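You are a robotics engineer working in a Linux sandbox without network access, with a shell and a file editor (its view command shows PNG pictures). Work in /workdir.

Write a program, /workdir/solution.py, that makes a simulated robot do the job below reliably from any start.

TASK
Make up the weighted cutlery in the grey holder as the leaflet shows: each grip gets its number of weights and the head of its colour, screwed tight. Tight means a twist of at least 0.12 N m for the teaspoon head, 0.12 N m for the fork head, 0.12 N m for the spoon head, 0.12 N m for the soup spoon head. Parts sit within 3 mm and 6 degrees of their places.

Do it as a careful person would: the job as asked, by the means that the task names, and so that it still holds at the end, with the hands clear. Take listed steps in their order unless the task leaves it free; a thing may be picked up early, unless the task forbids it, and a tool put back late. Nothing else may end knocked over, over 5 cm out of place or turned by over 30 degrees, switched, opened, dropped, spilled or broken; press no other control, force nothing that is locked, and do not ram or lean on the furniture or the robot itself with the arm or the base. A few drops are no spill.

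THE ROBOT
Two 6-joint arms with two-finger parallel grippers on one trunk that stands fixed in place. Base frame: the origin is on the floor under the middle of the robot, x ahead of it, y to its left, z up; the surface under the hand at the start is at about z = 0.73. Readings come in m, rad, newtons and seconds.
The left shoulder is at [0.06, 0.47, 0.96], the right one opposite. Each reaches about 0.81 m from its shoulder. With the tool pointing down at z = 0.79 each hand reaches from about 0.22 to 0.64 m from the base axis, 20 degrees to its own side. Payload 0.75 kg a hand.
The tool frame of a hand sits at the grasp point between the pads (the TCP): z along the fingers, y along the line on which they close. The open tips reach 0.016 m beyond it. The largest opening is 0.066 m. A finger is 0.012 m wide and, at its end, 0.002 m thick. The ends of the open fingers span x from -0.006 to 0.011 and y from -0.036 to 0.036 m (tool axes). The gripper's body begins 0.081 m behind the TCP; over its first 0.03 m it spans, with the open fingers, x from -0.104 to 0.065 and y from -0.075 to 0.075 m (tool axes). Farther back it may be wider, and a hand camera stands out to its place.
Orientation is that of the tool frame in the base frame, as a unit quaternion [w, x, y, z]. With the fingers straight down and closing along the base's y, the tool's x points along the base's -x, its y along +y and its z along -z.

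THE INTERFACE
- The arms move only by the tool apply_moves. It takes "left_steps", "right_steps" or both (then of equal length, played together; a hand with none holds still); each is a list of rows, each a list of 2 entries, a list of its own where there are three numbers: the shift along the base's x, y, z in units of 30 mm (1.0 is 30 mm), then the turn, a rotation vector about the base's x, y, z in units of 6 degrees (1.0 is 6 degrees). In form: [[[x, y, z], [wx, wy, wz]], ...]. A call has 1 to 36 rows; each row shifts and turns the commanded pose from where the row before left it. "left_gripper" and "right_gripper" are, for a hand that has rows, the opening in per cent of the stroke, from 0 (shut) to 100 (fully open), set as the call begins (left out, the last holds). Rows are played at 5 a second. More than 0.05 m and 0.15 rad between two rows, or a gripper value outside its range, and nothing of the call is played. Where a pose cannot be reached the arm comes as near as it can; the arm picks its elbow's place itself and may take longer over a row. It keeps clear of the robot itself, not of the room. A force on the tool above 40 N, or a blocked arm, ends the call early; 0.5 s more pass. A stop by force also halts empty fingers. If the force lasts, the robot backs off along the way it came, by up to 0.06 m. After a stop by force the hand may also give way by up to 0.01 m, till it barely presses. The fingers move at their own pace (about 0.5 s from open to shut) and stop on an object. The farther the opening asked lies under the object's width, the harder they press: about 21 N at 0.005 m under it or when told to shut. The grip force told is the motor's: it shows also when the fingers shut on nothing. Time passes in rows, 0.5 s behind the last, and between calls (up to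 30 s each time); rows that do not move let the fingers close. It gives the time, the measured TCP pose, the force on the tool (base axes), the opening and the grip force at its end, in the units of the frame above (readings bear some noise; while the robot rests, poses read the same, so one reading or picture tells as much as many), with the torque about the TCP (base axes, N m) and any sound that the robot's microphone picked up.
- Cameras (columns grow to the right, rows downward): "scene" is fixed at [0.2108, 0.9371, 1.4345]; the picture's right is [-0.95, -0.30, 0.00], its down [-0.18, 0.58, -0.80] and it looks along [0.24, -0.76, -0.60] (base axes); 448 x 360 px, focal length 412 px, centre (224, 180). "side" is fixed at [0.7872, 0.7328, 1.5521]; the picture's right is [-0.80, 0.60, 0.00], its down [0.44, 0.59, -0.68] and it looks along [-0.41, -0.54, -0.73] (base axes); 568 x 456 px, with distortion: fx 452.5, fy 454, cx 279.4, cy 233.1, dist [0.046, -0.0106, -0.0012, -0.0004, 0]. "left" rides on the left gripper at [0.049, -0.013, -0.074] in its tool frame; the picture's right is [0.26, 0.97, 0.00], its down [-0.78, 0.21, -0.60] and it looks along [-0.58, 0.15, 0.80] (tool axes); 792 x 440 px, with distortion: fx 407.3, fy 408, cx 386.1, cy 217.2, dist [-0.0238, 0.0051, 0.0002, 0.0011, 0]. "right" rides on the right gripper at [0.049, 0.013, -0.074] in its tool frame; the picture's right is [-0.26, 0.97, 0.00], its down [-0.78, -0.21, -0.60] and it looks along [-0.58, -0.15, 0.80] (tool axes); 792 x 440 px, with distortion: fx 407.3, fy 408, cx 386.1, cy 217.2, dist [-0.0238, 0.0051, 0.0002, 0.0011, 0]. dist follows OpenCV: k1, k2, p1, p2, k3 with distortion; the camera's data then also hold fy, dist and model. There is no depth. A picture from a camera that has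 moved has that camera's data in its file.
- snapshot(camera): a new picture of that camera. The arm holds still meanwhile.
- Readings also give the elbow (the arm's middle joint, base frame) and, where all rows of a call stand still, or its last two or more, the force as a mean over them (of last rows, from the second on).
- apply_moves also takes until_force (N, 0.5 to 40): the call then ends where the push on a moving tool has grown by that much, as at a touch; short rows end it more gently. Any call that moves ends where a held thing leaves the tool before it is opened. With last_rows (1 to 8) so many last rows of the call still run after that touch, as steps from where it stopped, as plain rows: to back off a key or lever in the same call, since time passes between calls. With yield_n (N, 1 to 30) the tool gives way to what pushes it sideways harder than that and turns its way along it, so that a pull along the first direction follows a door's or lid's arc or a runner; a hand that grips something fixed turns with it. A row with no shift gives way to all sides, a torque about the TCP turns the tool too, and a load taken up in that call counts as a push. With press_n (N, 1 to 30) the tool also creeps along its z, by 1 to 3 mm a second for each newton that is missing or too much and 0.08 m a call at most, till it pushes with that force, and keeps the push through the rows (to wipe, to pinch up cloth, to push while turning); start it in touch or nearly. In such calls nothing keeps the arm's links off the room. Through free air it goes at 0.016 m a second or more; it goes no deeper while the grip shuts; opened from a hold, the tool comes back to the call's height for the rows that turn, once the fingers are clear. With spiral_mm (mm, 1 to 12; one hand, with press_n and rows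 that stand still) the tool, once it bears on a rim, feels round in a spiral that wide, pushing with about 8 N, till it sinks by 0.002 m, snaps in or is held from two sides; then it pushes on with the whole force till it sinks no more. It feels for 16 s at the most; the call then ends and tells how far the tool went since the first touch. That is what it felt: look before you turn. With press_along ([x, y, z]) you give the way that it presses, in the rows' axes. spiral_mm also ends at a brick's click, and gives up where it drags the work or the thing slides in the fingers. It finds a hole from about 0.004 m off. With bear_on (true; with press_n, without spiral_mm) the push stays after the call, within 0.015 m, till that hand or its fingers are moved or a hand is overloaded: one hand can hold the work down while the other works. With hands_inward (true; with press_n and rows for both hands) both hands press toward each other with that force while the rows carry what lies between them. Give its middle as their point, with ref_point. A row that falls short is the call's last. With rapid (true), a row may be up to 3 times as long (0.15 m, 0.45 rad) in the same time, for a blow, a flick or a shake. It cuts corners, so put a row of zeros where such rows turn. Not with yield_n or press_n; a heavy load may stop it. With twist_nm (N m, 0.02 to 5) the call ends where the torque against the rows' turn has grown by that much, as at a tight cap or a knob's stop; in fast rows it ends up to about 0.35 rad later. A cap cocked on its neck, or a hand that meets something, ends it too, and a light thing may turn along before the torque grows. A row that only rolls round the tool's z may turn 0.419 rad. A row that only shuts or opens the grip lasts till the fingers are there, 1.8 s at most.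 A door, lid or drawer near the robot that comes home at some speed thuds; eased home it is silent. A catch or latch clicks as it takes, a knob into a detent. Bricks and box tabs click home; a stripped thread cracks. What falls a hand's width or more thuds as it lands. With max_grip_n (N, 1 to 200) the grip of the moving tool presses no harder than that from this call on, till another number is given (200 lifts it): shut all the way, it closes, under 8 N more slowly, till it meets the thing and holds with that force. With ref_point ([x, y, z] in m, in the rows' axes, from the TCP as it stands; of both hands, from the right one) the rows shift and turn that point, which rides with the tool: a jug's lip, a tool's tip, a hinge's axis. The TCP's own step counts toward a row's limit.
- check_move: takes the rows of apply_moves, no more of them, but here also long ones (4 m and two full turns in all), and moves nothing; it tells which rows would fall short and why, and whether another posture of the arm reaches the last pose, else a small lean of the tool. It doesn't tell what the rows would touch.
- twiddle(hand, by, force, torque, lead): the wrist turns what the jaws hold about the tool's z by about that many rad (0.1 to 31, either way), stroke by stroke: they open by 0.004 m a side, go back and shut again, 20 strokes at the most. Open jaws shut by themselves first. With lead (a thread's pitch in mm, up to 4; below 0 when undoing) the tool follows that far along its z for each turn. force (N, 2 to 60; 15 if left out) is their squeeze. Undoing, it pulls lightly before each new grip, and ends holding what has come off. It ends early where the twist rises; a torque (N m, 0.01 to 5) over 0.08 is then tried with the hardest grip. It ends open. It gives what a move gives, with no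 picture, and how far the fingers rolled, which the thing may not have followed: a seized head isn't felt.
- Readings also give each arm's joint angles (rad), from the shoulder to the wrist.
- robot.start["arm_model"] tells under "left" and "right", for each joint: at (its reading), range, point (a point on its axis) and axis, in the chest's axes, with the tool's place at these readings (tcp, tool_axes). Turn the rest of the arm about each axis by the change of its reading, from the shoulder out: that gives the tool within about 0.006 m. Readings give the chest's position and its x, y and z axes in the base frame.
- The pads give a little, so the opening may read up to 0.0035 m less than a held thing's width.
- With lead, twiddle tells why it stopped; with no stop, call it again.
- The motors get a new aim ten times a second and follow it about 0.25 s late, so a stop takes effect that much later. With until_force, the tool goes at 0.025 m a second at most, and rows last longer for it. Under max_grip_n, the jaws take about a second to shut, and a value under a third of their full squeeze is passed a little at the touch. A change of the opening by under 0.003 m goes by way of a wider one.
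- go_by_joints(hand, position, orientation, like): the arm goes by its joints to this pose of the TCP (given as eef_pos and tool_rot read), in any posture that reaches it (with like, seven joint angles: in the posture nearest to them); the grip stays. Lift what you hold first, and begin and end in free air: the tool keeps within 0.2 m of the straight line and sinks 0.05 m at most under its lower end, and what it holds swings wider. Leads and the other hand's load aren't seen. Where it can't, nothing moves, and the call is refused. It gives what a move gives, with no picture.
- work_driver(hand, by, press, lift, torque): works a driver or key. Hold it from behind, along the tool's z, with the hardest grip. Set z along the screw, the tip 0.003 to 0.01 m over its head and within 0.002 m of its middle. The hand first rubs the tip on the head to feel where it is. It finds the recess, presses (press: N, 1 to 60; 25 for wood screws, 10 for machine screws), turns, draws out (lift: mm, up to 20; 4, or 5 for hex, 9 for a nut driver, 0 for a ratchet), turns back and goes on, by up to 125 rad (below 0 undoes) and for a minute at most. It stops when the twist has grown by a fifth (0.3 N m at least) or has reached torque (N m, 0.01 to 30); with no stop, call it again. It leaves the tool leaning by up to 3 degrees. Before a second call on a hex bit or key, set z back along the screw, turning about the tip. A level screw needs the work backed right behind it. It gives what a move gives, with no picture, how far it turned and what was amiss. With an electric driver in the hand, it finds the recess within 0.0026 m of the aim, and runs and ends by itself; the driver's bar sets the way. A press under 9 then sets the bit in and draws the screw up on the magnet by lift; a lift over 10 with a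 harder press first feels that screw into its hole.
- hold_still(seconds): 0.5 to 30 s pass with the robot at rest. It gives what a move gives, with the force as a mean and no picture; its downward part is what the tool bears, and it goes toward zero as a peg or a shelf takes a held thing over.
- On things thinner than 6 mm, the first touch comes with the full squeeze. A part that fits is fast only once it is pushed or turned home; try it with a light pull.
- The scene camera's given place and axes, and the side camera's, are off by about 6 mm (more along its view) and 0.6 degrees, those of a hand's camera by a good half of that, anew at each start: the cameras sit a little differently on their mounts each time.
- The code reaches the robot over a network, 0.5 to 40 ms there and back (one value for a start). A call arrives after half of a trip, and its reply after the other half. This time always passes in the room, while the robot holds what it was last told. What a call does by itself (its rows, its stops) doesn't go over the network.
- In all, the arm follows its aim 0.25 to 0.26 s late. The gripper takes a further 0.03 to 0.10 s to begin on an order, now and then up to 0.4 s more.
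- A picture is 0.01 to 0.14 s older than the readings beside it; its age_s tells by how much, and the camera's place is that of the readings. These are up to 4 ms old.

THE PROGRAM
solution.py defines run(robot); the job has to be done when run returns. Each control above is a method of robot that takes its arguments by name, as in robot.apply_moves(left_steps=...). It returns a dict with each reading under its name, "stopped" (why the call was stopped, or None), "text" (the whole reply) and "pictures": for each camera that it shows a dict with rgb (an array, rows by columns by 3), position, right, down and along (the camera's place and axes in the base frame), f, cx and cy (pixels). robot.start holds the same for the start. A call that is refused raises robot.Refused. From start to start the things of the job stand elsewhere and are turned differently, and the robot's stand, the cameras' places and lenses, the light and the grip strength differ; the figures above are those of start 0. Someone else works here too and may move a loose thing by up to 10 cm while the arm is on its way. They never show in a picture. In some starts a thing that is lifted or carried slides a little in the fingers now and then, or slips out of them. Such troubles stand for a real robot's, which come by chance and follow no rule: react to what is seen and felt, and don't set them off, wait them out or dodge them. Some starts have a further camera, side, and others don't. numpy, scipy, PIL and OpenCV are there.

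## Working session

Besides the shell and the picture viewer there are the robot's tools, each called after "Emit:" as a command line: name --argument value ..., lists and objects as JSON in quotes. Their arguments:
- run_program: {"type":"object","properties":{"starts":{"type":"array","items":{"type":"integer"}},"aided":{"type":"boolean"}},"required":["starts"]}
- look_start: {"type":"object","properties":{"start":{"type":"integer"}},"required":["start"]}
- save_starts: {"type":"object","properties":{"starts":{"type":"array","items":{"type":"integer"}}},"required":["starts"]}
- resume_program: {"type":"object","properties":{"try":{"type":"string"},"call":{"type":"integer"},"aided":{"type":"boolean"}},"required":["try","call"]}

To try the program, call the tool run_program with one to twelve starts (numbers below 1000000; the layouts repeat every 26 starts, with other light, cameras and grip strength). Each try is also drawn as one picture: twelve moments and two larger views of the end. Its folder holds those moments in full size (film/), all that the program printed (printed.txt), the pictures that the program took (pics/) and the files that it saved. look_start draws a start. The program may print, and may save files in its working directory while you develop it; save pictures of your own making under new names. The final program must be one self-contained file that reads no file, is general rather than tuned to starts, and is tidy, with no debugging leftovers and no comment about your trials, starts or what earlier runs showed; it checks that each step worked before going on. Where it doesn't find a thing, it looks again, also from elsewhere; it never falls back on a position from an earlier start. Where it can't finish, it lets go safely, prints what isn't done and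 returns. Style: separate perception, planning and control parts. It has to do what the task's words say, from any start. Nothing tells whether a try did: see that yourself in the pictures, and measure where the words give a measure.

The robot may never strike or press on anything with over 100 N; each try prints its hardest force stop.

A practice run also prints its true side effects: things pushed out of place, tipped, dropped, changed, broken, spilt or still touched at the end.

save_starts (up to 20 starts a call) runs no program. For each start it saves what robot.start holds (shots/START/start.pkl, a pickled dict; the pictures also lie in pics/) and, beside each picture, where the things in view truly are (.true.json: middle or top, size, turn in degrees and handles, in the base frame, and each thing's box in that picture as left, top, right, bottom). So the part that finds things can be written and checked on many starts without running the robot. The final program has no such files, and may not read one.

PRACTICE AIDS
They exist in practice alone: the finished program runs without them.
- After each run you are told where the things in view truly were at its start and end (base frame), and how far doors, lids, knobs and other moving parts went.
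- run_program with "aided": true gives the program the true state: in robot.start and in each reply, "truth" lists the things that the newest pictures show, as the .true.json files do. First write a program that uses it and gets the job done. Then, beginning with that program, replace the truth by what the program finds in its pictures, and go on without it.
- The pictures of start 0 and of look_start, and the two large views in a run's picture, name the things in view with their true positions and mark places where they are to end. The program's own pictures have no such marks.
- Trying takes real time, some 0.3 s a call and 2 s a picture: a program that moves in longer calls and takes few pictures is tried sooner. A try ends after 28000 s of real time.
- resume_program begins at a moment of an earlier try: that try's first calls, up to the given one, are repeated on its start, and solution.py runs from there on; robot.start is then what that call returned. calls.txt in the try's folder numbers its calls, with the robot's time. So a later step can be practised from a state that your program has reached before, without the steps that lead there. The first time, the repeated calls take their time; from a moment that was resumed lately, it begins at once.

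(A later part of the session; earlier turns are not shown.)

```bash
cd /workdir && cat src/d_world.py
```

```text
# ======================================================================================
# Perception: the things on the table and the arms' errors, estimated together
# ======================================================================================

Sighting = namedtuple("Sighting", "view thing relative weights target")
JITTER = np.r_[np.full(3, 0.07 * DEG), np.full(3, 0.35 * MM)]
SIGHTING_FLOOR = np.r_[np.full(3, 0.1 * DEG), np.full(3, 0.15 * MM)]
LEAST_SHIFT = 3.5 * MM
HALF_WIDTH = {"grip": GRIP_SIDE / 2, "weight": WEIGHT_RADIUS, "head": COLLAR_RADIUS}


def freedom(tilt, yaw, level, height):
    """A spread for a twist, given in degrees and mm."""
    return np.array([tilt * DEG, tilt * DEG, yaw * DEG, level * MM, level * MM, height * MM])


class Thing:
    """Something on the table. Its pose may depart from the first guess by about its spread."""

    def __init__(self, kind, colour, frame, spread=None):
        self.kind, self.colour, self.shape = kind, colour, make_shape(kind, colour)
        self.pose = self.guess = frame
        self.spread = self.resting_spread() if spread is None else spread
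        self.seated = False
        self.end_known = kind != "grip" or self.upright
        self.misses = 0

    def __str__(self):
        return f"{self.colour} {self.kind}"

    @property
    def upright(self):
        return self.pose[2, 2] > 0.8

    @property
    def middle(self):
        return carried(self.pose, self.shape.middle)

    @property
    def propped(self):
        """Whether the thing's height is left open, since it may lean on others."""
        return self.spread[5] > 10 * MM

    def frames(self):
        """The thing's pose and, for a lying one that looks the same either way, that pose end for end."""
        flipped = self.pose @ pose(about(EX, np.pi), 2 * self.shape.middle)
        return [self.pose] + [flipped] * (not self.upright and (self.kind == "weight" or not self.end_known))

    def cone(self, view):
        """The direction of the thing from a camera and the angle within which it lies."""
        offset = self.middle - view.camera[:3, 3]
        return unit(offset), np.arcsin(min((self.shape.radius + 5 * MM) / np.linalg.norm(offset), 1.0))

    def overlaps(self, other, view):
        (own, own_angle), (their, their_angle) = self.cone(view), other.cone(view)
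        return own @ their > np.cos(own_angle + their_angle)

    def may_show_in(self, view):
        place = carried(inverse(view.camera), self.middle)
        return place[2] > 0 and view.contains(view.project(place),
                                              -view.focal[0] * self.shape.radius / max(place[2], 0.02))

    def distance_to(self, frame):
        """How far the thing's ends, or the corners of a grip, would move sideways on taking another pose."""
        ends = np.array([0.0, 2 * self.shape.middle[2]])[:, None] * EZ
        shift = np.linalg.norm((carried(frame, ends) - carried(self.pose, ends))[:, :2], axis=1).max()
        return max(shift, abs(difference(frame, self.pose)[2]) * 33 * MM * (self.kind == "grip"))

    def resting_spread(self):
        if not self.upright:
            return freedom(6 if self.kind == "head" else 1, 60, 100, 3)
        if self.kind == "head":
            return freedom(0.7, 0.1, 100, 5)
        return freedom(0.1, 0.1 if self.kind == "weight" else 60, 100, 0.15)

    def loose_spread(self):
        """How far the thing may seem off in one picture, through the camera's errors and its own."""
        return np.minimum(self.spread + freedom(0.7, 0, 3, 2), freedom(10, 15, 8, 4))


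def postures(kind):
    """Ways in which a thing can rest on the table: its turn and the height of its middle."""
    middle = make_shape(kind, "wood").middle[2]
    yaws = {"grip": np.arange(0, 90, 22.5), "rack": np.arange(-90, 90, 7.5)}.get(kind, [0])
    standing = [(about(EZ, yaw * DEG), middle + base) for yaw in yaws for base in (0, PLATE_TOP)[:1 + (kind == "head")]]
    yaws = {"grip": np.arange(0, 180, 10), "head": np.arange(0, 360, 30), "weight": np.arange(0, 180, 30)}
    return standing + [(about(EZ, yaw * DEG) @ about(EY, np.pi / 2), HALF_WIDTH[kind])
                       for yaw in yaws.get(kind, [])]


def likeness(view, mask, kind, shape, frames):
    """For poses of a part's middle: how well its corners lie on a mask, and how much of the mask it covers."""
    placed = inverse(view.camera) @ frames
    corners = np.concatenate([corners for corners, _ in shape.pieces])[::7] - shape.middle
    pixels = view.project(carried(placed, 0.92 * corners))
    worth = cv2.GaussianBlur(np.where(mask, 1.0, 0.5 * (view.tints != LIGHT)).astype(np.float32), (0, 0), 1.5)
    inside = np.where(view.contains(pixels), view.sample(worth, pixels), 0.5).mean(1)
    marks = np.argwhere(mask)[:, ::-1]
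    rays = unit(view.rays(marks[::len(marks) // 40 + 1].astype(float)))
    middles, axes = placed[:, :3, 3], placed[:, :3, 2]
    depths, slopes = middles @ rays.T, axes @ rays.T
    offsets = np.sum(middles * axes, 1, keepdims=True) - depths * slopes
    along = np.clip(-offsets / (1.001 - slopes ** 2), *0.8 * shape.middle[2] * np.array([-1, 1]))
    squares = np.sum(middles ** 2, 1, keepdims=True) - depths ** 2 + along * (2 * offsets + along * (1 - slopes ** 2))
    return inside + 0.7 * np.sum(squares < (1.2 * HALF_WIDTH[kind]) ** 2, 1) / max(len(rays), 10)


def propped_guesses(kind, colour, middles, masks):
    """The part at any tilt, near one of some middles, that is most like the masks; a head both ways round."""
    shape, random = make_shape(kind, colour), np.random.default_rng(0)
    frames = pose(Rotation.from_quat(random.standard_normal((4000, 4))).as_matrix(), random.choice(middles, 4000))
    for scatter in (1.0, 0.7, 0.5, 0.3, 0.2):
        frames = nudged(frames, scatter * freedom(20, 20, 10, 10) * random.standard_normal((len(frames), 6)))
        scores = sum(likeness(view, mask, kind, shape, frames) for view, mask in masks.items())
        lowest = frames[:, 2, 3] - np.abs(frames[:, 2, 2]) * shape.middle[2]
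        frames = np.repeat(frames[np.argsort(10.0 * (lowest < TABLE_Z - 3 * MM) - scores)[:40]], 40, 0)
    pivot = EZ * (STUB_LENGTH + COLLAR_TOP) / 2 if kind == "head" else shape.middle
    frame = frames[0] @ pose(place=-shape.middle)
    return [Thing(kind, colour, way, freedom(30, 60, 100, 30))
            for way in (frame, frame @ pose(about(EX, np.pi), 2 * pivot)) if kind == "head" or way[2, 2] > 0]


def head_on(grip, gap=0.0):
    """The head of a grip, that far from home."""
    head = Thing("head", grip.colour, grip.pose @ pose(place=EZ * (HEAD_SEAT + gap)),
                 freedom(1.5, 0.1, 2, 3))
    head.seated = True
    return head


def silhouette(view, things, tint):
    """The pixels that these things cover with a tint."""
    mask, back = np.zeros(view.tints.shape, np.uint8), inverse(view.camera)
    for points in (carried(back @ thing.pose, corners) for thing in things
                   for corners, own in thing.shape.pieces if own == tint):
        if points[:, 2].min() > 0.01:
            hull = cv2.convexHull(np.round(view.project(points) * 4).astype(np.int32))
            cv2.fillConvexPoly(mask, hull, 1, shift=2)
    return mask


def blobs(mask, least):
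    """The pixel lists of a mask's larger patches, largest first."""
    mask = cv2.morphologyEx(mask.astype(np.uint8), cv2.MORPH_OPEN, np.ones((3, 3), np.uint8))
    count, labels, stats, _ = cv2.connectedComponentsWithStats(mask, connectivity=4)
    order = [k for k in np.argsort(-stats[:, 4]) if k > 0 and stats[k, 4] >= least]
    return [cv2.findNonZero((labels == k).astype(np.uint8)).reshape(-1, 2) for k in order]


def holder_guesses(view):
    """Poses of the holder that pairs of its coloured labels suggest."""
    labels = []
    for colour in RECIPE:
        for pixels in blobs(cv2.dilate((view.tints == TINT[colour]).astype(np.uint8), np.ones((3, 3))), 150):
            points = view.on_level(pixels, TABLE_Z + PLATE_TOP)[:, :2].astype(np.float32)
            middle, sides, _ = cv2.minAreaRect(points)
            if 45 * MM < max(sides) < 75 * MM and 11 * MM < min(sides) < 26 * MM:
                labels.append((label_place(colour)[:2], np.array(middle)))
    guesses = []
    for own, seen in labels:
        for own_other, seen_other in labels:
            gap = own[1] - own_other[1]
            if gap > 0 and abs(np.linalg.norm(seen - seen_other) / gap - 1) < 0.15:
                turn = about(EZ, heading(seen - seen_other) - np.pi / 2)
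                place = (seen + seen_other - turn[:2, :2] @ (own + own_other)) / 2
                guesses.append((gap, pose(turn, [*place, TABLE_Z])))
    return [frame for _, frame in sorted(guesses, key=lambda guess: -guess[0])[:3]]


def raised_points(views):
    """Places of distinct marks that two views agree on and that lie above the table."""
    finder, matcher = cv2.SIFT_create(700), cv2.BFMatcher()
    marks = []
    for view in views:
        keys, descriptors = finder.detectAndCompute(cv2.cvtColor(view.rgb, cv2.COLOR_RGB2GRAY), None)
        if len(keys) > 10:
            rays = unit(view.rays(np.array([key.pt for key in keys]))) @ view.camera[:3, :3].T
            marks.append((view.camera[:3, 3], rays, descriptors))
    points = [np.zeros((0, 3))]
    for index, (eye, rays, descriptors) in enumerate(marks):
        for other_eye, other_rays, other_descriptors in marks[:index]:
            pairs = [(best.queryIdx, best.trainIdx) for best, second
                     in matcher.knnMatch(descriptors, other_descriptors, 2) if best.distance < 0.8 * second.distance]
            pairs = np.array(pairs, int).reshape(-1, 2)
            a, b = rays[pairs[:, 0]], other_rays[pairs[:, 1]]
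            normal = np.cross(a, b)
            square = np.sum(normal ** 2, 1) + 1e-12
            found = eye + a * (np.sum(np.cross(other_eye - eye, b) * normal, 1) / square)[:, None]
            points.append(found[(np.abs(unit(normal) @ (other_eye - eye)) < 4 * MM) & (square > 0.03)])
    points = np.concatenate(points)
    low, high = np.r_[TABLE_AREA[0], TABLE_Z + 0.045], np.r_[TABLE_AREA[1] + [0.15, 0], TABLE_Z + 0.3]
    return points[np.all((points > low) & (points < high), 1)]


def find_leaflet(views):
    """The corners of the standing leaflet, on the safe side, from the marks printed on it."""
    points = raised_points(views)
    if len(points) < 30:
        return None
    turns = about(EZ, np.arange(-45, 45.1, 1.0) * DEG) @ about(EY, LEAFLET_LEAN)
    depths = np.sort(turns[..., 0] @ points.T)
    counts = np.array([np.searchsorted(row, row + 8 * MM) - np.arange(len(row)) for row in depths])
    best, start = np.unravel_index(counts.argmax(), counts.shape)
    normal, across, upward = turns[best].T
    sheet = points[np.abs(points @ normal - depths[best, start] - 4 * MM) < 5 * MM]
    if len(sheet) < 30:
        return None
    foot = sheet.mean(0) - upward * (sheet[:, 2].mean() - TABLE_Z) / upward[2]
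    first, last = np.percentile((sheet - foot) @ across, [1, 99])
    ends = min(first - 0.02, last - LEAFLET_SIZE[0]), max(last + 0.02, first + LEAFLET_SIZE[0])
    return foot + grid(ends, [0, LEAFLET_SIZE[1]]) @ np.array([across, upward])


class World:
    """All that the pictures have shown."""

    def __init__(self, arms):
        self.arms = arms
        self.things, self.sightings = [], []
        self.holder = self.leaflet = None

    def loose(self, kind, colour=None):
        return [t for t in self.things if t.kind == kind and colour in (None, t.colour) and not t.seated]

    def replace(self, old, new):
        """Old sightings stay with the old record, where they still tell about the arms."""
        self.things = [t for t in self.things if t is not old] + ([new] if new else [])

    def hiding(self, view, thing, apart, held):
        """The solids that may hide a thing in a view, in the camera's frame, and their tints."""
        back = inverse(view.camera)
        others = [t for t in [*self.things, *held] if t is not thing and t is not apart and t.overlaps(thing, view)]
        solids = [view.finger_solids()] + [planes_in(back @ t.pose, t.shape.solids) for t in others]
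        tints = [np.full(len(solids[0]), DARK)] + [t.shape.tints for t in others]
        return np.concatenate(solids), np.concatenate(tints)

    def fit(self, thing, views, search, spread=None, apart=None, held=()):
        sights = [(view, view.camera, self.hiding(view, thing, apart, held)) for view in views]
        return Fit(thing.shape, thing.pose, thing.loose_spread() if spread is None else spread, sights, search)

    def record(self, view, thing, fit, index=0):
        weights, target = fit.evidence(index)
        turn = np.kron(np.eye(2), view.camera[:3, :3])
        white = np.linalg.inv(np.linalg.cholesky(np.eye(6) + (weights * SIGHTING_FLOOR ** 2) @ weights.T))
        self.sightings = [s for s in self.sightings if s.view is not view or s.thing is not thing]
        self.sightings.append(Sighting(view, thing, inverse(view.camera) @ fit.pose,
                                       white @ weights @ turn, white @ target))

    def track(self, view, search=5 * MM, held=()):
        """Looks for the known things where they should be; returns the fits of those that were."""
        found = {}
        for thing in self.things:
            if thing.may_show_in(view):
                fit = self.fit(thing, [view], search, held=held)
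                if fit.convincing:
                    self.record(view, thing, fit)
                    thing.misses, found[thing] = 0, fit
                elif fit.expected.sum() >= 20 and fit.quality < 0.25:
                    thing.misses += 1
        return found

    def update(self, views, held=()):
        """Takes in new views; gives the things that were seen again, and those that are new."""
        seen = {thing for view in views for thing in self.track(view, held=held)}
        self.solve()
        self.place_cameras(views)
        self.things = [t for t in self.things if t.misses < 2 or t.seated or t.kind not in HALF_WIDTH]
        new = [] if held else self.discover(views, propped=len(views) > 1)
        if new:
            self.solve()
        return seen, new

    def measure(self, view, thing):
        """Fits a loose part afresh in a close view; gives its record, a new one if it has shifted, or None."""
        yaws = (0, -30, 30) if thing.kind == "grip" and thing.upright else (0,)
        trials = [Thing(thing.kind, thing.colour, nudged(thing.pose, freedom(0, yaw, 0, 0))) for yaw in yaws]
        spread = np.minimum(thing.spread + freedom(0.3, 0, 0, 1), freedom(8, 20, 12, 4))
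        fits = [self.fit(trial, [view], search, spread, apart=thing)
                for trial, search in [(trials[0], 3 * MM)] + [(trial, 10 * MM) for trial in trials]]
        fit = fits[0] if fits[0].quality > 0.8 else max(fits, key=lambda fit: fit.quality)
        if not fit.convincing:
            return None
        if thing.distance_to(fit.pose) > LEAST_SHIFT:
            moved = Thing(thing.kind, thing.colour,
                          nudged(thing.guess, difference(fit.pose, thing.guess) * [0, 0, 1, 1, 1, 0]), thing.spread)
            moved.pose, moved.end_known = fit.pose, thing.end_known
            self.replace(thing, moved)
            thing = moved
        self.record(view, thing, fit)
        return thing

    def present_pose(self, view, thing, spread, held=()):
        """Where a thing that has some play is in this very view, or None if it can't be made out."""
        fit = self.fit(thing, [view], 5 * MM, spread, held=held)
        return fit.pose if fit.convincing else None

    def shows(self, view, thing):
        """Whether the pixels that this thing alone would give its tint do have that tint."""
        tint = TINT[thing.colour]
        others = cv2.dilate(silhouette(view, self.things, tint), np.ones((9, 9)))
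        tints = view.tints[(silhouette(view, [thing], tint) > others) & (view.free_of_fingers() > 0)]
        note("shows", len(tints), np.mean(tints == tint) if len(tints) else 0.0)
        return len(tints) > 60 and np.mean(tints == tint) > 0.5

    def head_gap(self, view, grip):
        """A grip's head as a view from the side shows it, and how far it is from home, or None for that."""
        trials = [head_on(grip, share * THREAD_LENGTH) for share in (0.0, 0.5, 1.0)]
        fit = max((self.fit(head, [view], 4 * MM, freedom(1.5, 0.1, 2, 2)) for head in trials),
                  key=lambda fit: fit.quality)
        if not fit.convincing:
            return trials[-1], None
        gap = (inverse(trials[0].pose) @ fit.pose)[2, 3]
        return head_on(grip, gap), gap

    def held_pose(self, view, thing, expected):
        """Where a held part is in the tool frame, as seen near where it is expected, or None."""
        camera = view.arm.camera_mount()
        probe = Thing(thing.kind, thing.colour, view.camera @ inverse(camera) @ expected)
        sights = [(view, camera, self.hiding(view, probe, None, ()))]
        best = None
        trials = [(2, 1.2, 2, 0), (6, 4, 5, 0)] + [(8, 5, 5, slide) for slide in (7, 13, 19, 25)] + [(15, 10, 12, 0)]
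        for tilt, shift, search, slide in trials:
            spread = np.r_[np.array([0.7, tilt, 0.7]) * DEG, np.array([shift, 0.7, shift]) * MM]
            downward = -EZ @ view.camera[:3, :3] @ camera[:3, :3].T
            fit = Fit(thing.shape, shifted(expected, downward * slide * MM), spread, sights, search * MM)
            if best is None or fit.matched.sum() > best.matched.sum() + 2:
                best = fit
            if best.quality >= 0.8:
                break
        return best.pose if best.convincing else None

    def hollowness(self, view, grip):
        """How much darker than its rim the middle of that end of a grip is which faces the camera, or None."""
        fit = self.fit(grip, [view], 5 * MM)
        placed, ring = inverse(view.camera) @ fit.pose, lathe([(1, 0)], 16)
        height = GRIP_LENGTH * (placed[:3, 2] @ placed[:3, 3] < 0)
        pixels = view.project(carried(placed, np.array([r * MM * ring + EZ * height for r in (3, 6, 10)])))
        if not fit.convincing or not view.contains(pixels).all():
            return None
        centre, inner, outer = view.sample(cv2.GaussianBlur(view.rgb, (0, 0), 0.8), pixels).max(2) + 5.0
        shades = np.median([centre / outer, inner / outer], 1)
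        note("bore", grip, height, shades)
        return 1 - np.minimum(shades, 1).mean()

    def sight_holder(self, view):
        """Finds the holder in a view by its labels, however far off the camera still is."""
        for frame in holder_guesses(view):
            candidate = Thing("holder", "grey", frame)
            fit = self.fit(candidate, [view], 8 * MM, freedom(4, 4, 20, 20), apart=self.holder)
            if fit.convincing and fit.matched.sum() >= 80:
                if self.holder is None:
                    self.holder = candidate
                    self.things.append(candidate)
                self.record(view, self.holder, fit)
                return True
        return False

    def behind_leaflet(self, view, point):
        if self.leaflet is None:
            return False
        corner, eye = self.leaflet[0], view.camera[:3, 3]
        sides = np.c_[self.leaflet[1] - corner, self.leaflet[2] - corner, eye - point]
        shares = np.linalg.solve(sides, eye - corner)
        return bool(np.all((shares > 0) & (shares < 1)))

    def kinds_with(self, tint):
        """The kinds and colours of the loose things that may show a tint."""
        done = [(t.kind, t.colour) for t in self.things if t.seated]
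        return ([("rack", "wood")] * (tint == WOOD) + [("weight", "brass")] * (tint == GOLD)
                + [(kind, colour) for kind in ("grip", "head") for colour in RECIPE
                   if TINT[colour] == tint and (kind, colour) not in done])

    def on_table(self, view, point):
        inside = np.all((point[:2] > TABLE_AREA[0]) & (point[:2] < TABLE_AREA[1]))
        return inside and not self.behind_leaflet(view, point)

    def unexplained(self, view, tint):
        """The pixels of a tint that no known thing accounts for."""
        return (view.tints == tint) & (cv2.dilate(silhouette(view, self.things, tint), np.ones((7, 7))) == 0)

    def candidates(self, view, pixels, tint):
        """The things and postures whose silhouettes best match a patch of a tint."""
        ranked = []
        for kind, colour in self.kinds_with(tint):
            shape = make_shape(kind, colour)
            for turn, height in postures(kind):
                middle = view.on_level(pixels.mean(0), TABLE_Z + height)
                if self.on_table(view, middle):
                    thing = Thing(kind, colour, pose(turn, middle - turn @ shape.middle))
                    mask = silhouette(view, [thing], tint)
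                    shared = np.count_nonzero(mask[pixels[:, 1], pixels[:, 0]])
                    overlap = shared / (cv2.countNonZero(mask) + len(pixels) - shared)
                    ranked.append((overlap + 0.1 * thing.upright, thing))
        ranked.sort(key=lambda entry: -entry[0])
        return [thing for overlap, thing in ranked[:4] if overlap > 0.55]

    def propped_candidates(self, view, pixels, tint, views):
        """Parts that may lean on other things where a patch of a tint is seen."""
        middles = view.on_level(pixels.mean(0), TABLE_Z + np.arange(0.01, 0.11, 0.006)[:, None])
        if tint == WOOD or not self.on_table(view, middles[0]):
            return []
        masks = {other: self.unexplained(other, tint) for other in views}
        return [thing for kind in self.kinds_with(tint) for thing in propped_guesses(*kind, middles, masks)]

    def discover(self, views, agreement=0.62, propped=False):
        """Adds things for the coloured patches that no known thing accounts for."""
        found = []
        for view, tint in itertools.product(views, (WOOD, RED, GREEN, BLUE, GOLD)):
            if tint != WOOD or not self.loose("rack"):
                for pixels in blobs(self.unexplained(view, tint), 1500 if tint == WOOD else 70):
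                    candidates = self.candidates(view, pixels, tint)
                    candidates += self.propped_candidates(view, pixels, tint, views) if propped else []
                    found.append(self.identify(candidates, view, views, agreement))
        return [thing for thing in found if thing]

    def identify(self, candidates, source, views, agreement):
        """Keeps the candidate that the views bear out best, if they agree on it well enough."""
        trials = []
        for thing in candidates:
            spread = np.minimum(thing.spread, freedom(6, 20, 15, 5))
            first = self.fit(thing, [source], 7 * MM, spread)
            if first.quality >= 0.55 and first.matched.sum() >= 8:
                thing.pose = first.pose
                showing = [view for view in views if view is source or thing.may_show_in(view)]
                trials.append((thing, showing, self.fit(thing, showing, 6 * MM, spread)))
        if not trials:
            return None
        thing, views, fit = max(trials, key=lambda trial: trial[2].quality + 0.05 * trial[0].upright
                                - 0.12 * trial[0].propped)
        thing.pose = fit.pose
        views = [view for view, count in zip(views, fit.expected) if count >= 12]
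        singles = [self.fit(thing, [view], 5 * MM) for view in views]
        good = [single.convincing for single in singles]
        sure = sum(good) >= 2 and np.mean(good) >= 0.6 or good == [True] and singles[0].beyond_doubt
        if not sure or fit.quality < agreement + 0.12 * thing.propped:
            return None
        if thing.kind != "weight":
            self.things = [t for t in self.things if t not in self.loose(thing.kind, thing.colour)]
        self.things.append(thing)
        for view, single in zip(views, singles):
            if single.convincing:
                self.record(view, thing, single)
        return thing

    def review(self, views, agreement=0.65):
        """Strikes out the parts that the views, taken together, do not bear out."""
        for thing in self.loose("weight") + self.loose("grip") + self.loose("head"):
            showing = [view for view in views if thing.may_show_in(view)]
            if showing and self.fit(thing, showing, 2 * MM).quality < agreement:
                self.replace(thing, None)
                self.sightings = [s for s in self.sightings if s.thing is not thing]

    def solve(self, rounds=2):
        """Adjusts the arms' errors, each view's jitter and the things' poses to all sightings."""
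        if not self.sightings:
            return
        views = list(dict.fromkeys(s.view for s in self.sightings))
        things = list(dict.fromkeys(s.thing for s in self.sightings))
        arms = list(self.arms.values())
        by_view = np.array([views.index(s.view) for s in self.sightings])
        by_thing = np.array([things.index(s.thing) for s in self.sightings])
        by_arm = np.array([arms.index(s.view.arm) for s in self.sightings])
        relative, weights, target = (np.array([s[k] for s in self.sightings]) for k in (2, 3, 4))
        first_thing = 18 * len(arms) + 6 * len(views)
        columns = np.c_[18 * by_arm[:, None] + np.arange(18), 18 * len(arms) + 6 * by_view[:, None] + np.arange(6),
                        first_thing + 6 * by_thing[:, None] + np.arange(6)]
        spreads = np.concatenate([JITTER] * len(views) + [t.spread for t in things])
        prior = sparse.block_diag([arm.information for arm in arms] + [sparse.diags(spreads ** -2.0)], "csr")
        for _ in range(rounds):
            cameras, slopes = (part[by_view] for part in self.place_cameras(views))
            poses = np.array([t.pose for t in things])[by_thing]
            misfit = times(weights, difference(inverse(cameras) @ poses, relative)) - target
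            on_thing = weights @ np.kron(np.eye(2), transposed(cameras[:, :3, :3]))
            on_view = -on_thing
            on_view[..., :3] += on_thing[..., 3:] @ cross_matrix(poses[:, :3, 3] - cameras[:, :3, 3])
            trust = (1 + np.sum(misfit ** 2, 1) / 16) ** -0.5
            entries = np.concatenate([on_view @ slopes, on_view, on_thing], 2) * trust[:, None, None]
            table = sparse.csr_matrix((entries.ravel(), np.repeat(columns, 6, 0).ravel(),
                                       np.arange(0, entries.size + 1, 30)), (misfit.size, prior.shape[0]))
            drift = np.concatenate([arm.errors - arm.prior for arm in arms] + [view.jitter for view in views]
                                   + [difference(t.pose, t.guess) for t in things])
            pull = table.T @ (misfit * trust[:, None]).ravel() + prior @ drift
            step = -spsolve((table.T @ table + prior).tocsc(), pull)
            for arm, change in zip(arms, step[:18 * len(arms)].reshape(-1, 18)):
                arm.errors = arm.errors + change
            for view, change in zip(views, step[18 * len(arms):first_thing].reshape(-1, 6)):
                view.jitter = view.jitter + change
            for thing, change in zip(things, step[first_thing:].reshape(-1, 6)):
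                thing.pose = nudged(thing.pose, change)
        self.place_cameras(views)

    def place_cameras(self, views):
        """Brings the views' camera poses up to date; returns them and their slopes in the arms' errors."""
        cameras, slopes = np.zeros((len(views), 4, 4)), np.zeros((len(views), 6, 18))
        for arm in self.arms.values():
            own = [k for k, view in enumerate(views) if view.arm is arm]
            if own:
                cameras[own], slopes[own] = arm.camera(np.array([views[k].joints for k in own]),
                                                       np.array([views[k].read for k in own]))
        cameras = nudged(cameras, np.array([view.jitter for view in views]))
        for view, camera in zip(views, cameras):
            view.camera = camera
        return cameras, slopes

    def calibrate(self, views):
        """Learns the arms' errors from the holder alone; says whether each arm has seen it."""
        seen = [view for view in views if self.sight_holder(view)]
        self.solve(25)
        self.place_cameras(views)
        return all(any(view.arm is arm for view in seen) for arm in self.arms.values())

    def take_stock(self, views):
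        """Finds all things in a series of views, in two passes; the first sharpens the cameras' poses."""
        for agreement in (0.0, 0.62):
            self.discover(views, agreement)
            for view in views:
                self.track(view, 7 * MM)
            self.solve(6)
            self.place_cameras(views)
            if not agreement:
                self.review(views)
```

```bash
cd /workdir && sed -n 1,330p src/e_planning.py
```

```text
# ======================================================================================
# Planning: clearances, routes and viewpoints
# ======================================================================================

OPEN = 66 * MM
PLATFORM_FRONT, PLATFORM_TOP = 0.19, 0.84
WALL_FROM_HOLDER, NEAREST_WALL = 0.775, -0.645
HAND_BOXES = np.array([[[-25, -77, -102], [25, 77, -69]], [[24, 2, -97], [63, 25, -71]],
                       [[-117, -30, -140], [-20, 30, -96]], [[-40, -40, -245], [40, 40, -100]]]) * MM
BODY_MARGIN, TIP_GIVE, FOREARM_RADIUS = 4 * MM, 2.5 * MM, 45 * MM
HEADROOM = TABLE_Z + 0.135


def skin(corners, spacing):
    """Points on the faces of the box around some corners."""
    low, high = corners.min(0), corners.max(0)
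    points = grid(*[np.linspace(a, b, int(np.ceil((b - a) / spacing)) + 1) for a, b in zip(low, high)])
    return points[np.any((points == low) | (points == high), 1)]


def head_profiles(colour):
    """(radius, z) profiles of the room that a head's stub, collar, stem and bowl take up as it turns."""
    top, wide = HEAD_LENGTH[colour], BOWL_RADIUS[colour]
    neck = 58 * MM
    bowl = [(max(wide * np.sin(a) ** 0.7, 4 * MM), neck + (top - neck) * (1 - np.cos(a)) / 2)
            for a in np.linspace(0, 3.14, 9)]
    if colour == "green":
        bowl = [(5 * MM, neck)] + [(wide, z) for z in np.linspace(neck + 16 * MM, top, 7)]
    return ([(STUB_RADIUS, z) for z in np.linspace(0, STUB_LENGTH, 3)],
            [(COLLAR_RADIUS, z) for z in np.linspace(STUB_LENGTH, COLLAR_TOP, 3)],
            [(5 * MM, z) for z in np.linspace(COLLAR_TOP, neck, 5)], bowl)


@functools.cache
def bulk(kind, colour):
    """A thing as clouds of surface points, one for each convex part."""
    if kind == "head":
        return [lathe(profile, 14) for profile in head_profiles(colour)]
    if kind == "weight":
        return [lathe([(WEIGHT_RADIUS, z) for z in np.linspace(0, WEIGHT_LENGTH, 4)], 10)]
    shape = make_shape(kind, colour)
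    return [skin(corners, 7.5 * MM) for corners, tint in shape.pieces if kind != "holder" or tint == DARK]


def surface(thing):
    return carried(thing.pose, np.concatenate(bulk(thing.kind, thing.colour)))


def bounding_planes(corners):
    """Twelve planes around a cloud of points that is roughly round about z."""
    normals = np.r_[lathe([(1, 0)], 8), [EZ, -EZ, EZ, -EZ]]
    return np.c_[normals, -(corners @ normals.T).max(0)]


class Figure:
    """A hand at an opening, with what it holds, as convex solids in the tool frame.

    Behind the fingers come the rail, the camera, a bracket and the wrist.
    """

    def __init__(self, arm, width, load=None, held_at=None, margin=BODY_MARGIN):
        self.arm = arm
        pieces = finger_bodies(width) + [box(*ends) * [1, np.sign(arm.mount[1, 3]), 1] for ends in HAND_BOXES]
        solids = [faces(corners) for corners in pieces]
        margins = [0, 0, 0, 0] + [margin] * len(HAND_BOXES)
        self.corners = np.concatenate(pieces)
        self.margins = np.repeat([-TIP_GIVE] * 2 + margins[2:], 8)
        for cloud in bulk(load.kind, load.colour) if load else []:
            solids.append(planes_in(held_at, bounding_planes(cloud)))
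            margins.append(0)
            self.corners = np.r_[self.corners, carried(held_at, cloud)]
        self.margins = np.r_[self.margins, np.zeros(len(self.corners) - len(self.margins))]
        self.solids = np.array(solids) - np.multiply.outer(margins, [0, 0, 0, 1])[:, None]


@functools.cache
def bare_hand(arm, width, margin=BODY_MARGIN):
    return Figure(arm, width, margin=margin)


class Room:
    """What there is to keep clear of: the things, the table, the robot's platform and the wall on the right."""

    def __init__(self, clouds, wall):
        self.clouds, self.wall = clouds, wall
        self.points = np.concatenate([np.zeros((0, 3)), *clouds.values()])

    @classmethod
    def of(cls, world):
        clouds = {thing: surface(thing) for thing in world.things}
        if world.leaflet is not None:
            corner, sides = world.leaflet[0], world.leaflet[[1, 2]] - world.leaflet[0]
            clouds["leaflet"] = corner + grid(np.linspace(0, 1, 32), np.linspace(0, 1, 22)) @ sides
        return cls(clouds, world.holder.pose[1, 3] - WALL_FROM_HOLDER if world.holder else NEAREST_WALL)

    def without(self, *things):
        return Room({key: cloud for key, cloud in self.clouds.items() if key not in things}, self.wall)

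    def along_with(self, *things):
        return Room({**self.clouds, **{thing: surface(thing) for thing in things}}, self.wall)

    def forearm_clearance(self, arm, joints):
        elbows, wrists = np.moveaxis(arm.chain(joints)[0][:, 2:4], 1, 0)
        offsets = self.points[self.points[:, 2] > wrists[:, 2].min() - 2 * FOREARM_RADIUS][::3] - wrists[:, None]
        along = np.einsum("npc,nc->np", offsets, unit(elbows - wrists))
        squares = np.sum(offsets ** 2, 2) - np.clip(along, 0, arm.forearm) * along
        return np.sqrt(np.maximum(squares.min(1, initial=1.0), 0)) - FOREARM_RADIUS

    def clearance(self, figure, joints):
        """For each posture, the least distance from the figure and the forearm to anything, up to 30 mm."""
        if len(joints) == 0:
            return np.zeros(0)
        arm = figure.arm
        tools = arm.true_pose(joints)
        corners = carried(tools, figure.corners)
        x, y, z = np.moveaxis(corners, -1, 0)
        fixed = np.min([z - TABLE_Z, y - self.wall, np.maximum(x - PLATFORM_FRONT, z - PLATFORM_TOP),
                        np.maximum(TABLE_AREA[1, 1] + 0.03 - y, z - 1.0)], 0)
        least = np.minimum(np.minimum((fixed - figure.margins).min(1), self.forearm_clearance(arm, joints)), 0.03)
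        planes = figure.solids.transpose(1, 0, 2).reshape(-1, 4).astype(np.float32)
        low, high = corners.min(1) - 0.03, corners.max(1) + 0.03
        points = self.points[np.all((self.points > low.min(0)) & (self.points < high.max(0)), 1)]
        own_low, own_high = figure.corners.min(0), figure.corners.max(0)
        for k, back in enumerate(inverse(tools)):
            if least[k] > 0:
                local, margin = carried(back, points), least[k] + BODY_MARGIN
                local = local[np.all((local > own_low - margin) & (local < own_high + margin), 1)]
                depths = (planes[:, :3] @ local.T.astype(np.float32) + planes[:, 3:]).reshape(12, -1)
                least[k] = depths.max(0).min(initial=least[k])
        return least


def line(start, end, step=0.01):
    """Tool poses along the straight way from one pose to another, both included."""
    twist = difference(end, start)
    count = int(max(np.linalg.norm(twist[3:]) / step, np.linalg.norm(twist[:3]) / (5 * step))) + 2
    return nudged(start, np.outer(np.linspace(0, 1, count), twist))


def arc(tool, pivot, angle):
    """Tool poses along a turn about the vertical through a point."""
    return turned_about(tool, pivot, about(EZ, np.linspace(0, angle, 12)))


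def joint_line(start, end):
    return np.linspace(start, end, int(np.abs(end - start).max() / 0.04) + 2)


def route(arm, room, figures, start, goal, wanted=0.02):
    """A way between two postures that keeps well clear, as legs of joint angles: up, across and down.

    The first figure holds on the way up, the second after it. A long way leads above the tallest parts
    if it can. Near its ends a way may be as tight as they are. Failing that, the least tight way is given.
    """
    def spare_along(path, rising):
        return np.r_[room.clearance(figures[0], path[rising]), room.clearance(figures[1], path[~rising])]

    ends = arm.true_pose(np.array([start, goal]))
    at_ends = spare_along(np.array([start, goal]), np.array([True, False])) - 1 * MM
    levels = ends[:, 2, 3].min() + np.arange(0, 0.33, 0.025)
    if np.linalg.norm(ends[0, :2, 3] - ends[1, :2, 3]) > 0.08:
        hanging = (ends[:, 2, 3] - carried(ends, figures[1].corners)[..., 2].min(1)).max()
        levels = np.r_[levels[levels >= HEADROOM + hanging], levels[levels < HEADROOM + hanging][::-1]]
    best, least_lack = None, 30.0
    inward, backward = unit((arm.shoulder - ends[:, :3, 3]) * [1, 1, 0]), -ends[:, :3, 2] * [1, 1, 0]
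    for level, slants in itertools.product(levels, (0.0 * inward, 0.5 * inward, backward)):
        legs = []
        for joints, end, slant in zip((start, goal), ends, slants):
            rise = max(level - end[2, 3], 0.0)
            leg = arm.joints_for(line(end, shifted(end, rise * (EZ + slant)))) if rise else joints[None]
            legs.append(np.r_[joints[None], leg[1:]])
        if any(len(leg) > 1 and arm.slack(leg[1:]).min() < min(arm.slack(leg[0]), 0) - 0.05 for leg in legs):
            continue
        legs = [legs[0], joint_line(legs[0][-1], legs[1][-1]), legs[1][::-1]]
        path = np.concatenate(legs)
        apart = np.linalg.norm(difference(arm.true_pose(path)[:, None], ends) * [0.1, 0.1, 0.1, 1, 1, 1], axis=-1)
        needed = np.minimum((at_ends + 0.2 * np.maximum(apart - 0.025, 0)).min(1), wanted)
        lack = 0.0
        for k in (2, 0, 1, 3):
            spare = spare_along(path[k::4], np.arange(k, len(path), 4) < len(legs[0]))
            lack = np.max((needed[k::4] - spare) / np.maximum(spare - 1.5 * MM, 1e-9), initial=lack)
            if lack >= least_lack:
                break
        if lack < least_lack:
            best, least_lack = legs, lack
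        if least_lack < 0.15:
            break
    return best


def parking(arm):
    """A posture that keeps the hand high and out of the other arm's way."""
    return arm.joints_for(pose(tool_turn(0.0, 0.0), arm.shoulder + [0.24, 0.0, 0.09]))


class Lookout:
    """Chooses high viewpoints for an arm's camera that show what has been seen least."""

    def __init__(self, arm):
        self.arm = arm
        side = np.sign(arm.shoulder[1])
        choices = grid(np.arange(0.24, 0.6, 0.08), side * np.arange(-0.04, 0.6, 0.09), [1.0, 1.07],
                       np.array([-100, -50, 0, 50, 100]) * DEG, np.array([-25, -5, 15]) * DEG)
        azimuth = heading(choices[:, :2] - arm.shoulder[:2]) + choices[:, 3]
        joints = arm.joints_for(pose(tool_turn(azimuth, choices[:, 4]), choices[:, :3]))
        self.postures = joints[arm.slack(joints) > 0.15]
        self.used = deque(maxlen=8)

    def shown(self, sample, points, joints):
        """How well each posture would show each point, judged with the fingers of a sample view."""
        cameras = self.arm.true_pose(joints) @ self.arm.camera_mount()
        places = carried(inverse(cameras), points)
        pixels = sample.project(places)
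        free = sample.sample(sample.free_of_fingers(), pixels, cv2.INTER_NEAREST)
        distance = np.linalg.norm(places, axis=-1)
        steep = (cameras[:, None, 2, 3] - points[:, 2]) / distance
        return free * sample.contains(pixels, 15) * (places[..., 2] > 0) * np.minimum(0.42 * steep / distance, 1)

    def choose(self, room, sample, start, points, need):
        """The next posture, with a clear way from the start and on to parking, and how well it shows each point."""
        shown, hand = self.shown(sample, points, self.postures), bare_hand(self.arm, OPEN)
        novelty = np.min([np.full(len(self.postures), 1.5)]
                         + [np.linalg.norm((self.postures - used) * [2, 1, 1, 1, 1, 0.5], axis=1)
                            for used in self.used], 0)
        ranking = np.argsort(-(shown @ need) * novelty ** 0.5)
        clear = (k for k in ranking if room.clearance(hand, joint_line(self.postures[k], parking(self.arm))).min() > 0.025)
        best = next((k for k in itertools.islice(clear, 12)
                     if route(self.arm, room, (hand, hand), start, self.postures[k])), ranking[0])
        self.used.append(self.postures[best])
        return self.postures[best], shown[best]


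# ======================================================================================
# Planning: grasps and transfers
# ======================================================================================

Grasp = namedtuple("Grasp", "height depth widths opening lean roll", defaults=[0.0])
Pick = namedtuple("Pick", "thing arm grasp tool way_out held score")
Strokes = namedtuple("Strokes", "arm grasp first last")
STAND_OFF, RETREAT, LIFT, FIRST_TURN = 45 * MM, 35 * MM, 25 * MM, 30 * DEG
WIDTHS = {"grip": (24.5, 29.5), "weight": (12, 17), "head": (23.5, 29)}
CLEAR_OF_BOWL = {"yellow": 33, "green": 38, "blue": 42, "red": 45}


def tool_on_part(grasp, azimuth):
    """The tool's pose in a part's frame: the pads, at the grasp's depth, cross the axis at its height."""
    turn = tool_turn(azimuth, grasp.lean) @ about(EZ, grasp.roll)
    return pose(turn, EZ * grasp.height - turn @ np.array([PAD_X, 0, grasp.depth]))


def grasps(height, depth, widths, opening, leans):
    """Grasps from sizes in mm and leans in degrees. The widths bound what the shut fingers may read."""
    return [Grasp(height * MM, depth * MM, np.multiply(widths, MM), opening * MM, lean * DEG) for lean in leans]


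def collar_leans(head, leans=(50, 46, 55, 42, 60, 38, 65, 34)):
    return [lean for lean in leans if lean >= CLEAR_OF_BOWL[head.colour]]


def usual_grasps(thing):
    """Ways to hold a part firmly enough to fit it, the most natural first."""
    if thing.upright:
        height, depth = {"grip": (92, 2), "weight": (14.5, 10), "head": (26, 8)}[thing.kind]
        leans = collar_leans(thing) if thing.kind == "head" else [10, 0, 20, 30, -10, 38, -20, 45, -30, 52]
    else:
        height, depth = {"grip": (75, 7), "weight": (13, 11), "head": (24, 7)}[thing.kind]
        leans = [50, 55, 60, 45, 70, 80, -40, -50]
    return grasps(height, depth, WIDTHS[thing.kind], 2 * HALF_WIDTH[thing.kind] / MM + 18, leans)


def lying_grasps(thing):
    """Ways to fetch a part that lies badly: anywhere along it, from any side, and askew if need be."""
    spots = {"grip": [(75, 28), (33, 28), (96, 28), (12, 28)], "weight": [(10, 18)], "head": [(22, 27), (45, 6)]}
    rolls = [0, 20, -20, 35, -35] + [90, 70, -70, 55, -55] * (thing.kind == "weight")
    return [grasp._replace(roll=roll * DEG)
            for roll, (height, width) in itertools.product(rolls, spots[thing.kind])
            for grasp in grasps(height, 11, (width / 5, 1.5 * width + 3), width + 17 + 14 * askew(roll * DEG),
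                                [*range(-130, -35, 10), *range(40, 135, 10)])]


def askew(roll):
    return abs(np.sin(2 * roll))


def far_grasps(thing):
    """Ways to fetch a standing part that is hard to get at: by its very top."""
    if thing.kind != "head":
        height, depth, opening = {"grip": (98, 8, 44), "weight": (18.5, 12, 27)}[thing.kind]
        return grasps(height, depth, WIDTHS[thing.kind], opening, range(22, 66, 2))
    top, wide = HEAD_LENGTH[thing.colour] / MM, 2 * BOWL_RADIUS[thing.colour] / MM
    return grasps(top - 20, 8, (0.6, wide + 2), wide + 14, range(30, 76, 4))


def holds_body(thing, grasp):
    """Whether a grasp is on the coloured body, which the camera then sees, and not on a head's bowl."""
    return grasp.height < 2 * thing.shape.middle[2]


def azimuths(kind, step=10):
    return np.arange(0, 360, 90 if kind == "grip" else step) * DEG


def backed(tool, distance=STAND_OFF):
    return shifted(tool, -distance * tool[..., :3, 2])


def merits(arm, stages, least_slack=0.04):
    """How good each of several candidates is; minus infinity where it can't be done.

    A stage is (room, figure, tool poses, least clearance), with one pose for each candidate.
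    """
    joints = np.array([arm.joints_for(tools) for _, _, tools, _ in stages])
    slack = arm.slack(joints).min(0)
    fit = (slack > least_slack) & (np.abs(joints - joints[0]).max((0, 2)) < 1.1)
    spare = np.full(len(slack), 10 * MM)
    for (room, figure, _, least), postures in zip(stages, joints):
        spare[fit] = np.minimum(spare[fit], room.clearance(figure, postures[fit]) - least)
        fit &= spare > 0
    twist = np.nan_to_num(np.abs(joints[0][:, [3, 5]])) @ [0.25, 0.12]
    return np.where(fit, np.sqrt(np.maximum(spare, 0) / (10 * MM)) + np.minimum(slack / 0.3, 1) - twist, -np.inf)


class Place:
    """Where a part is to go: a pose on an anchor, how deep in an opening, and the turn it gets there."""

    def __init__(self, anchor, offset, depth=0.0, turn=0.0):
        self.anchor, self.offset, self.depth, self.turn = anchor, offset, depth, turn
        self.standing = offset[2, 2] > 0.8
        self.hover = depth + (16 if self.standing else 34) * MM
```

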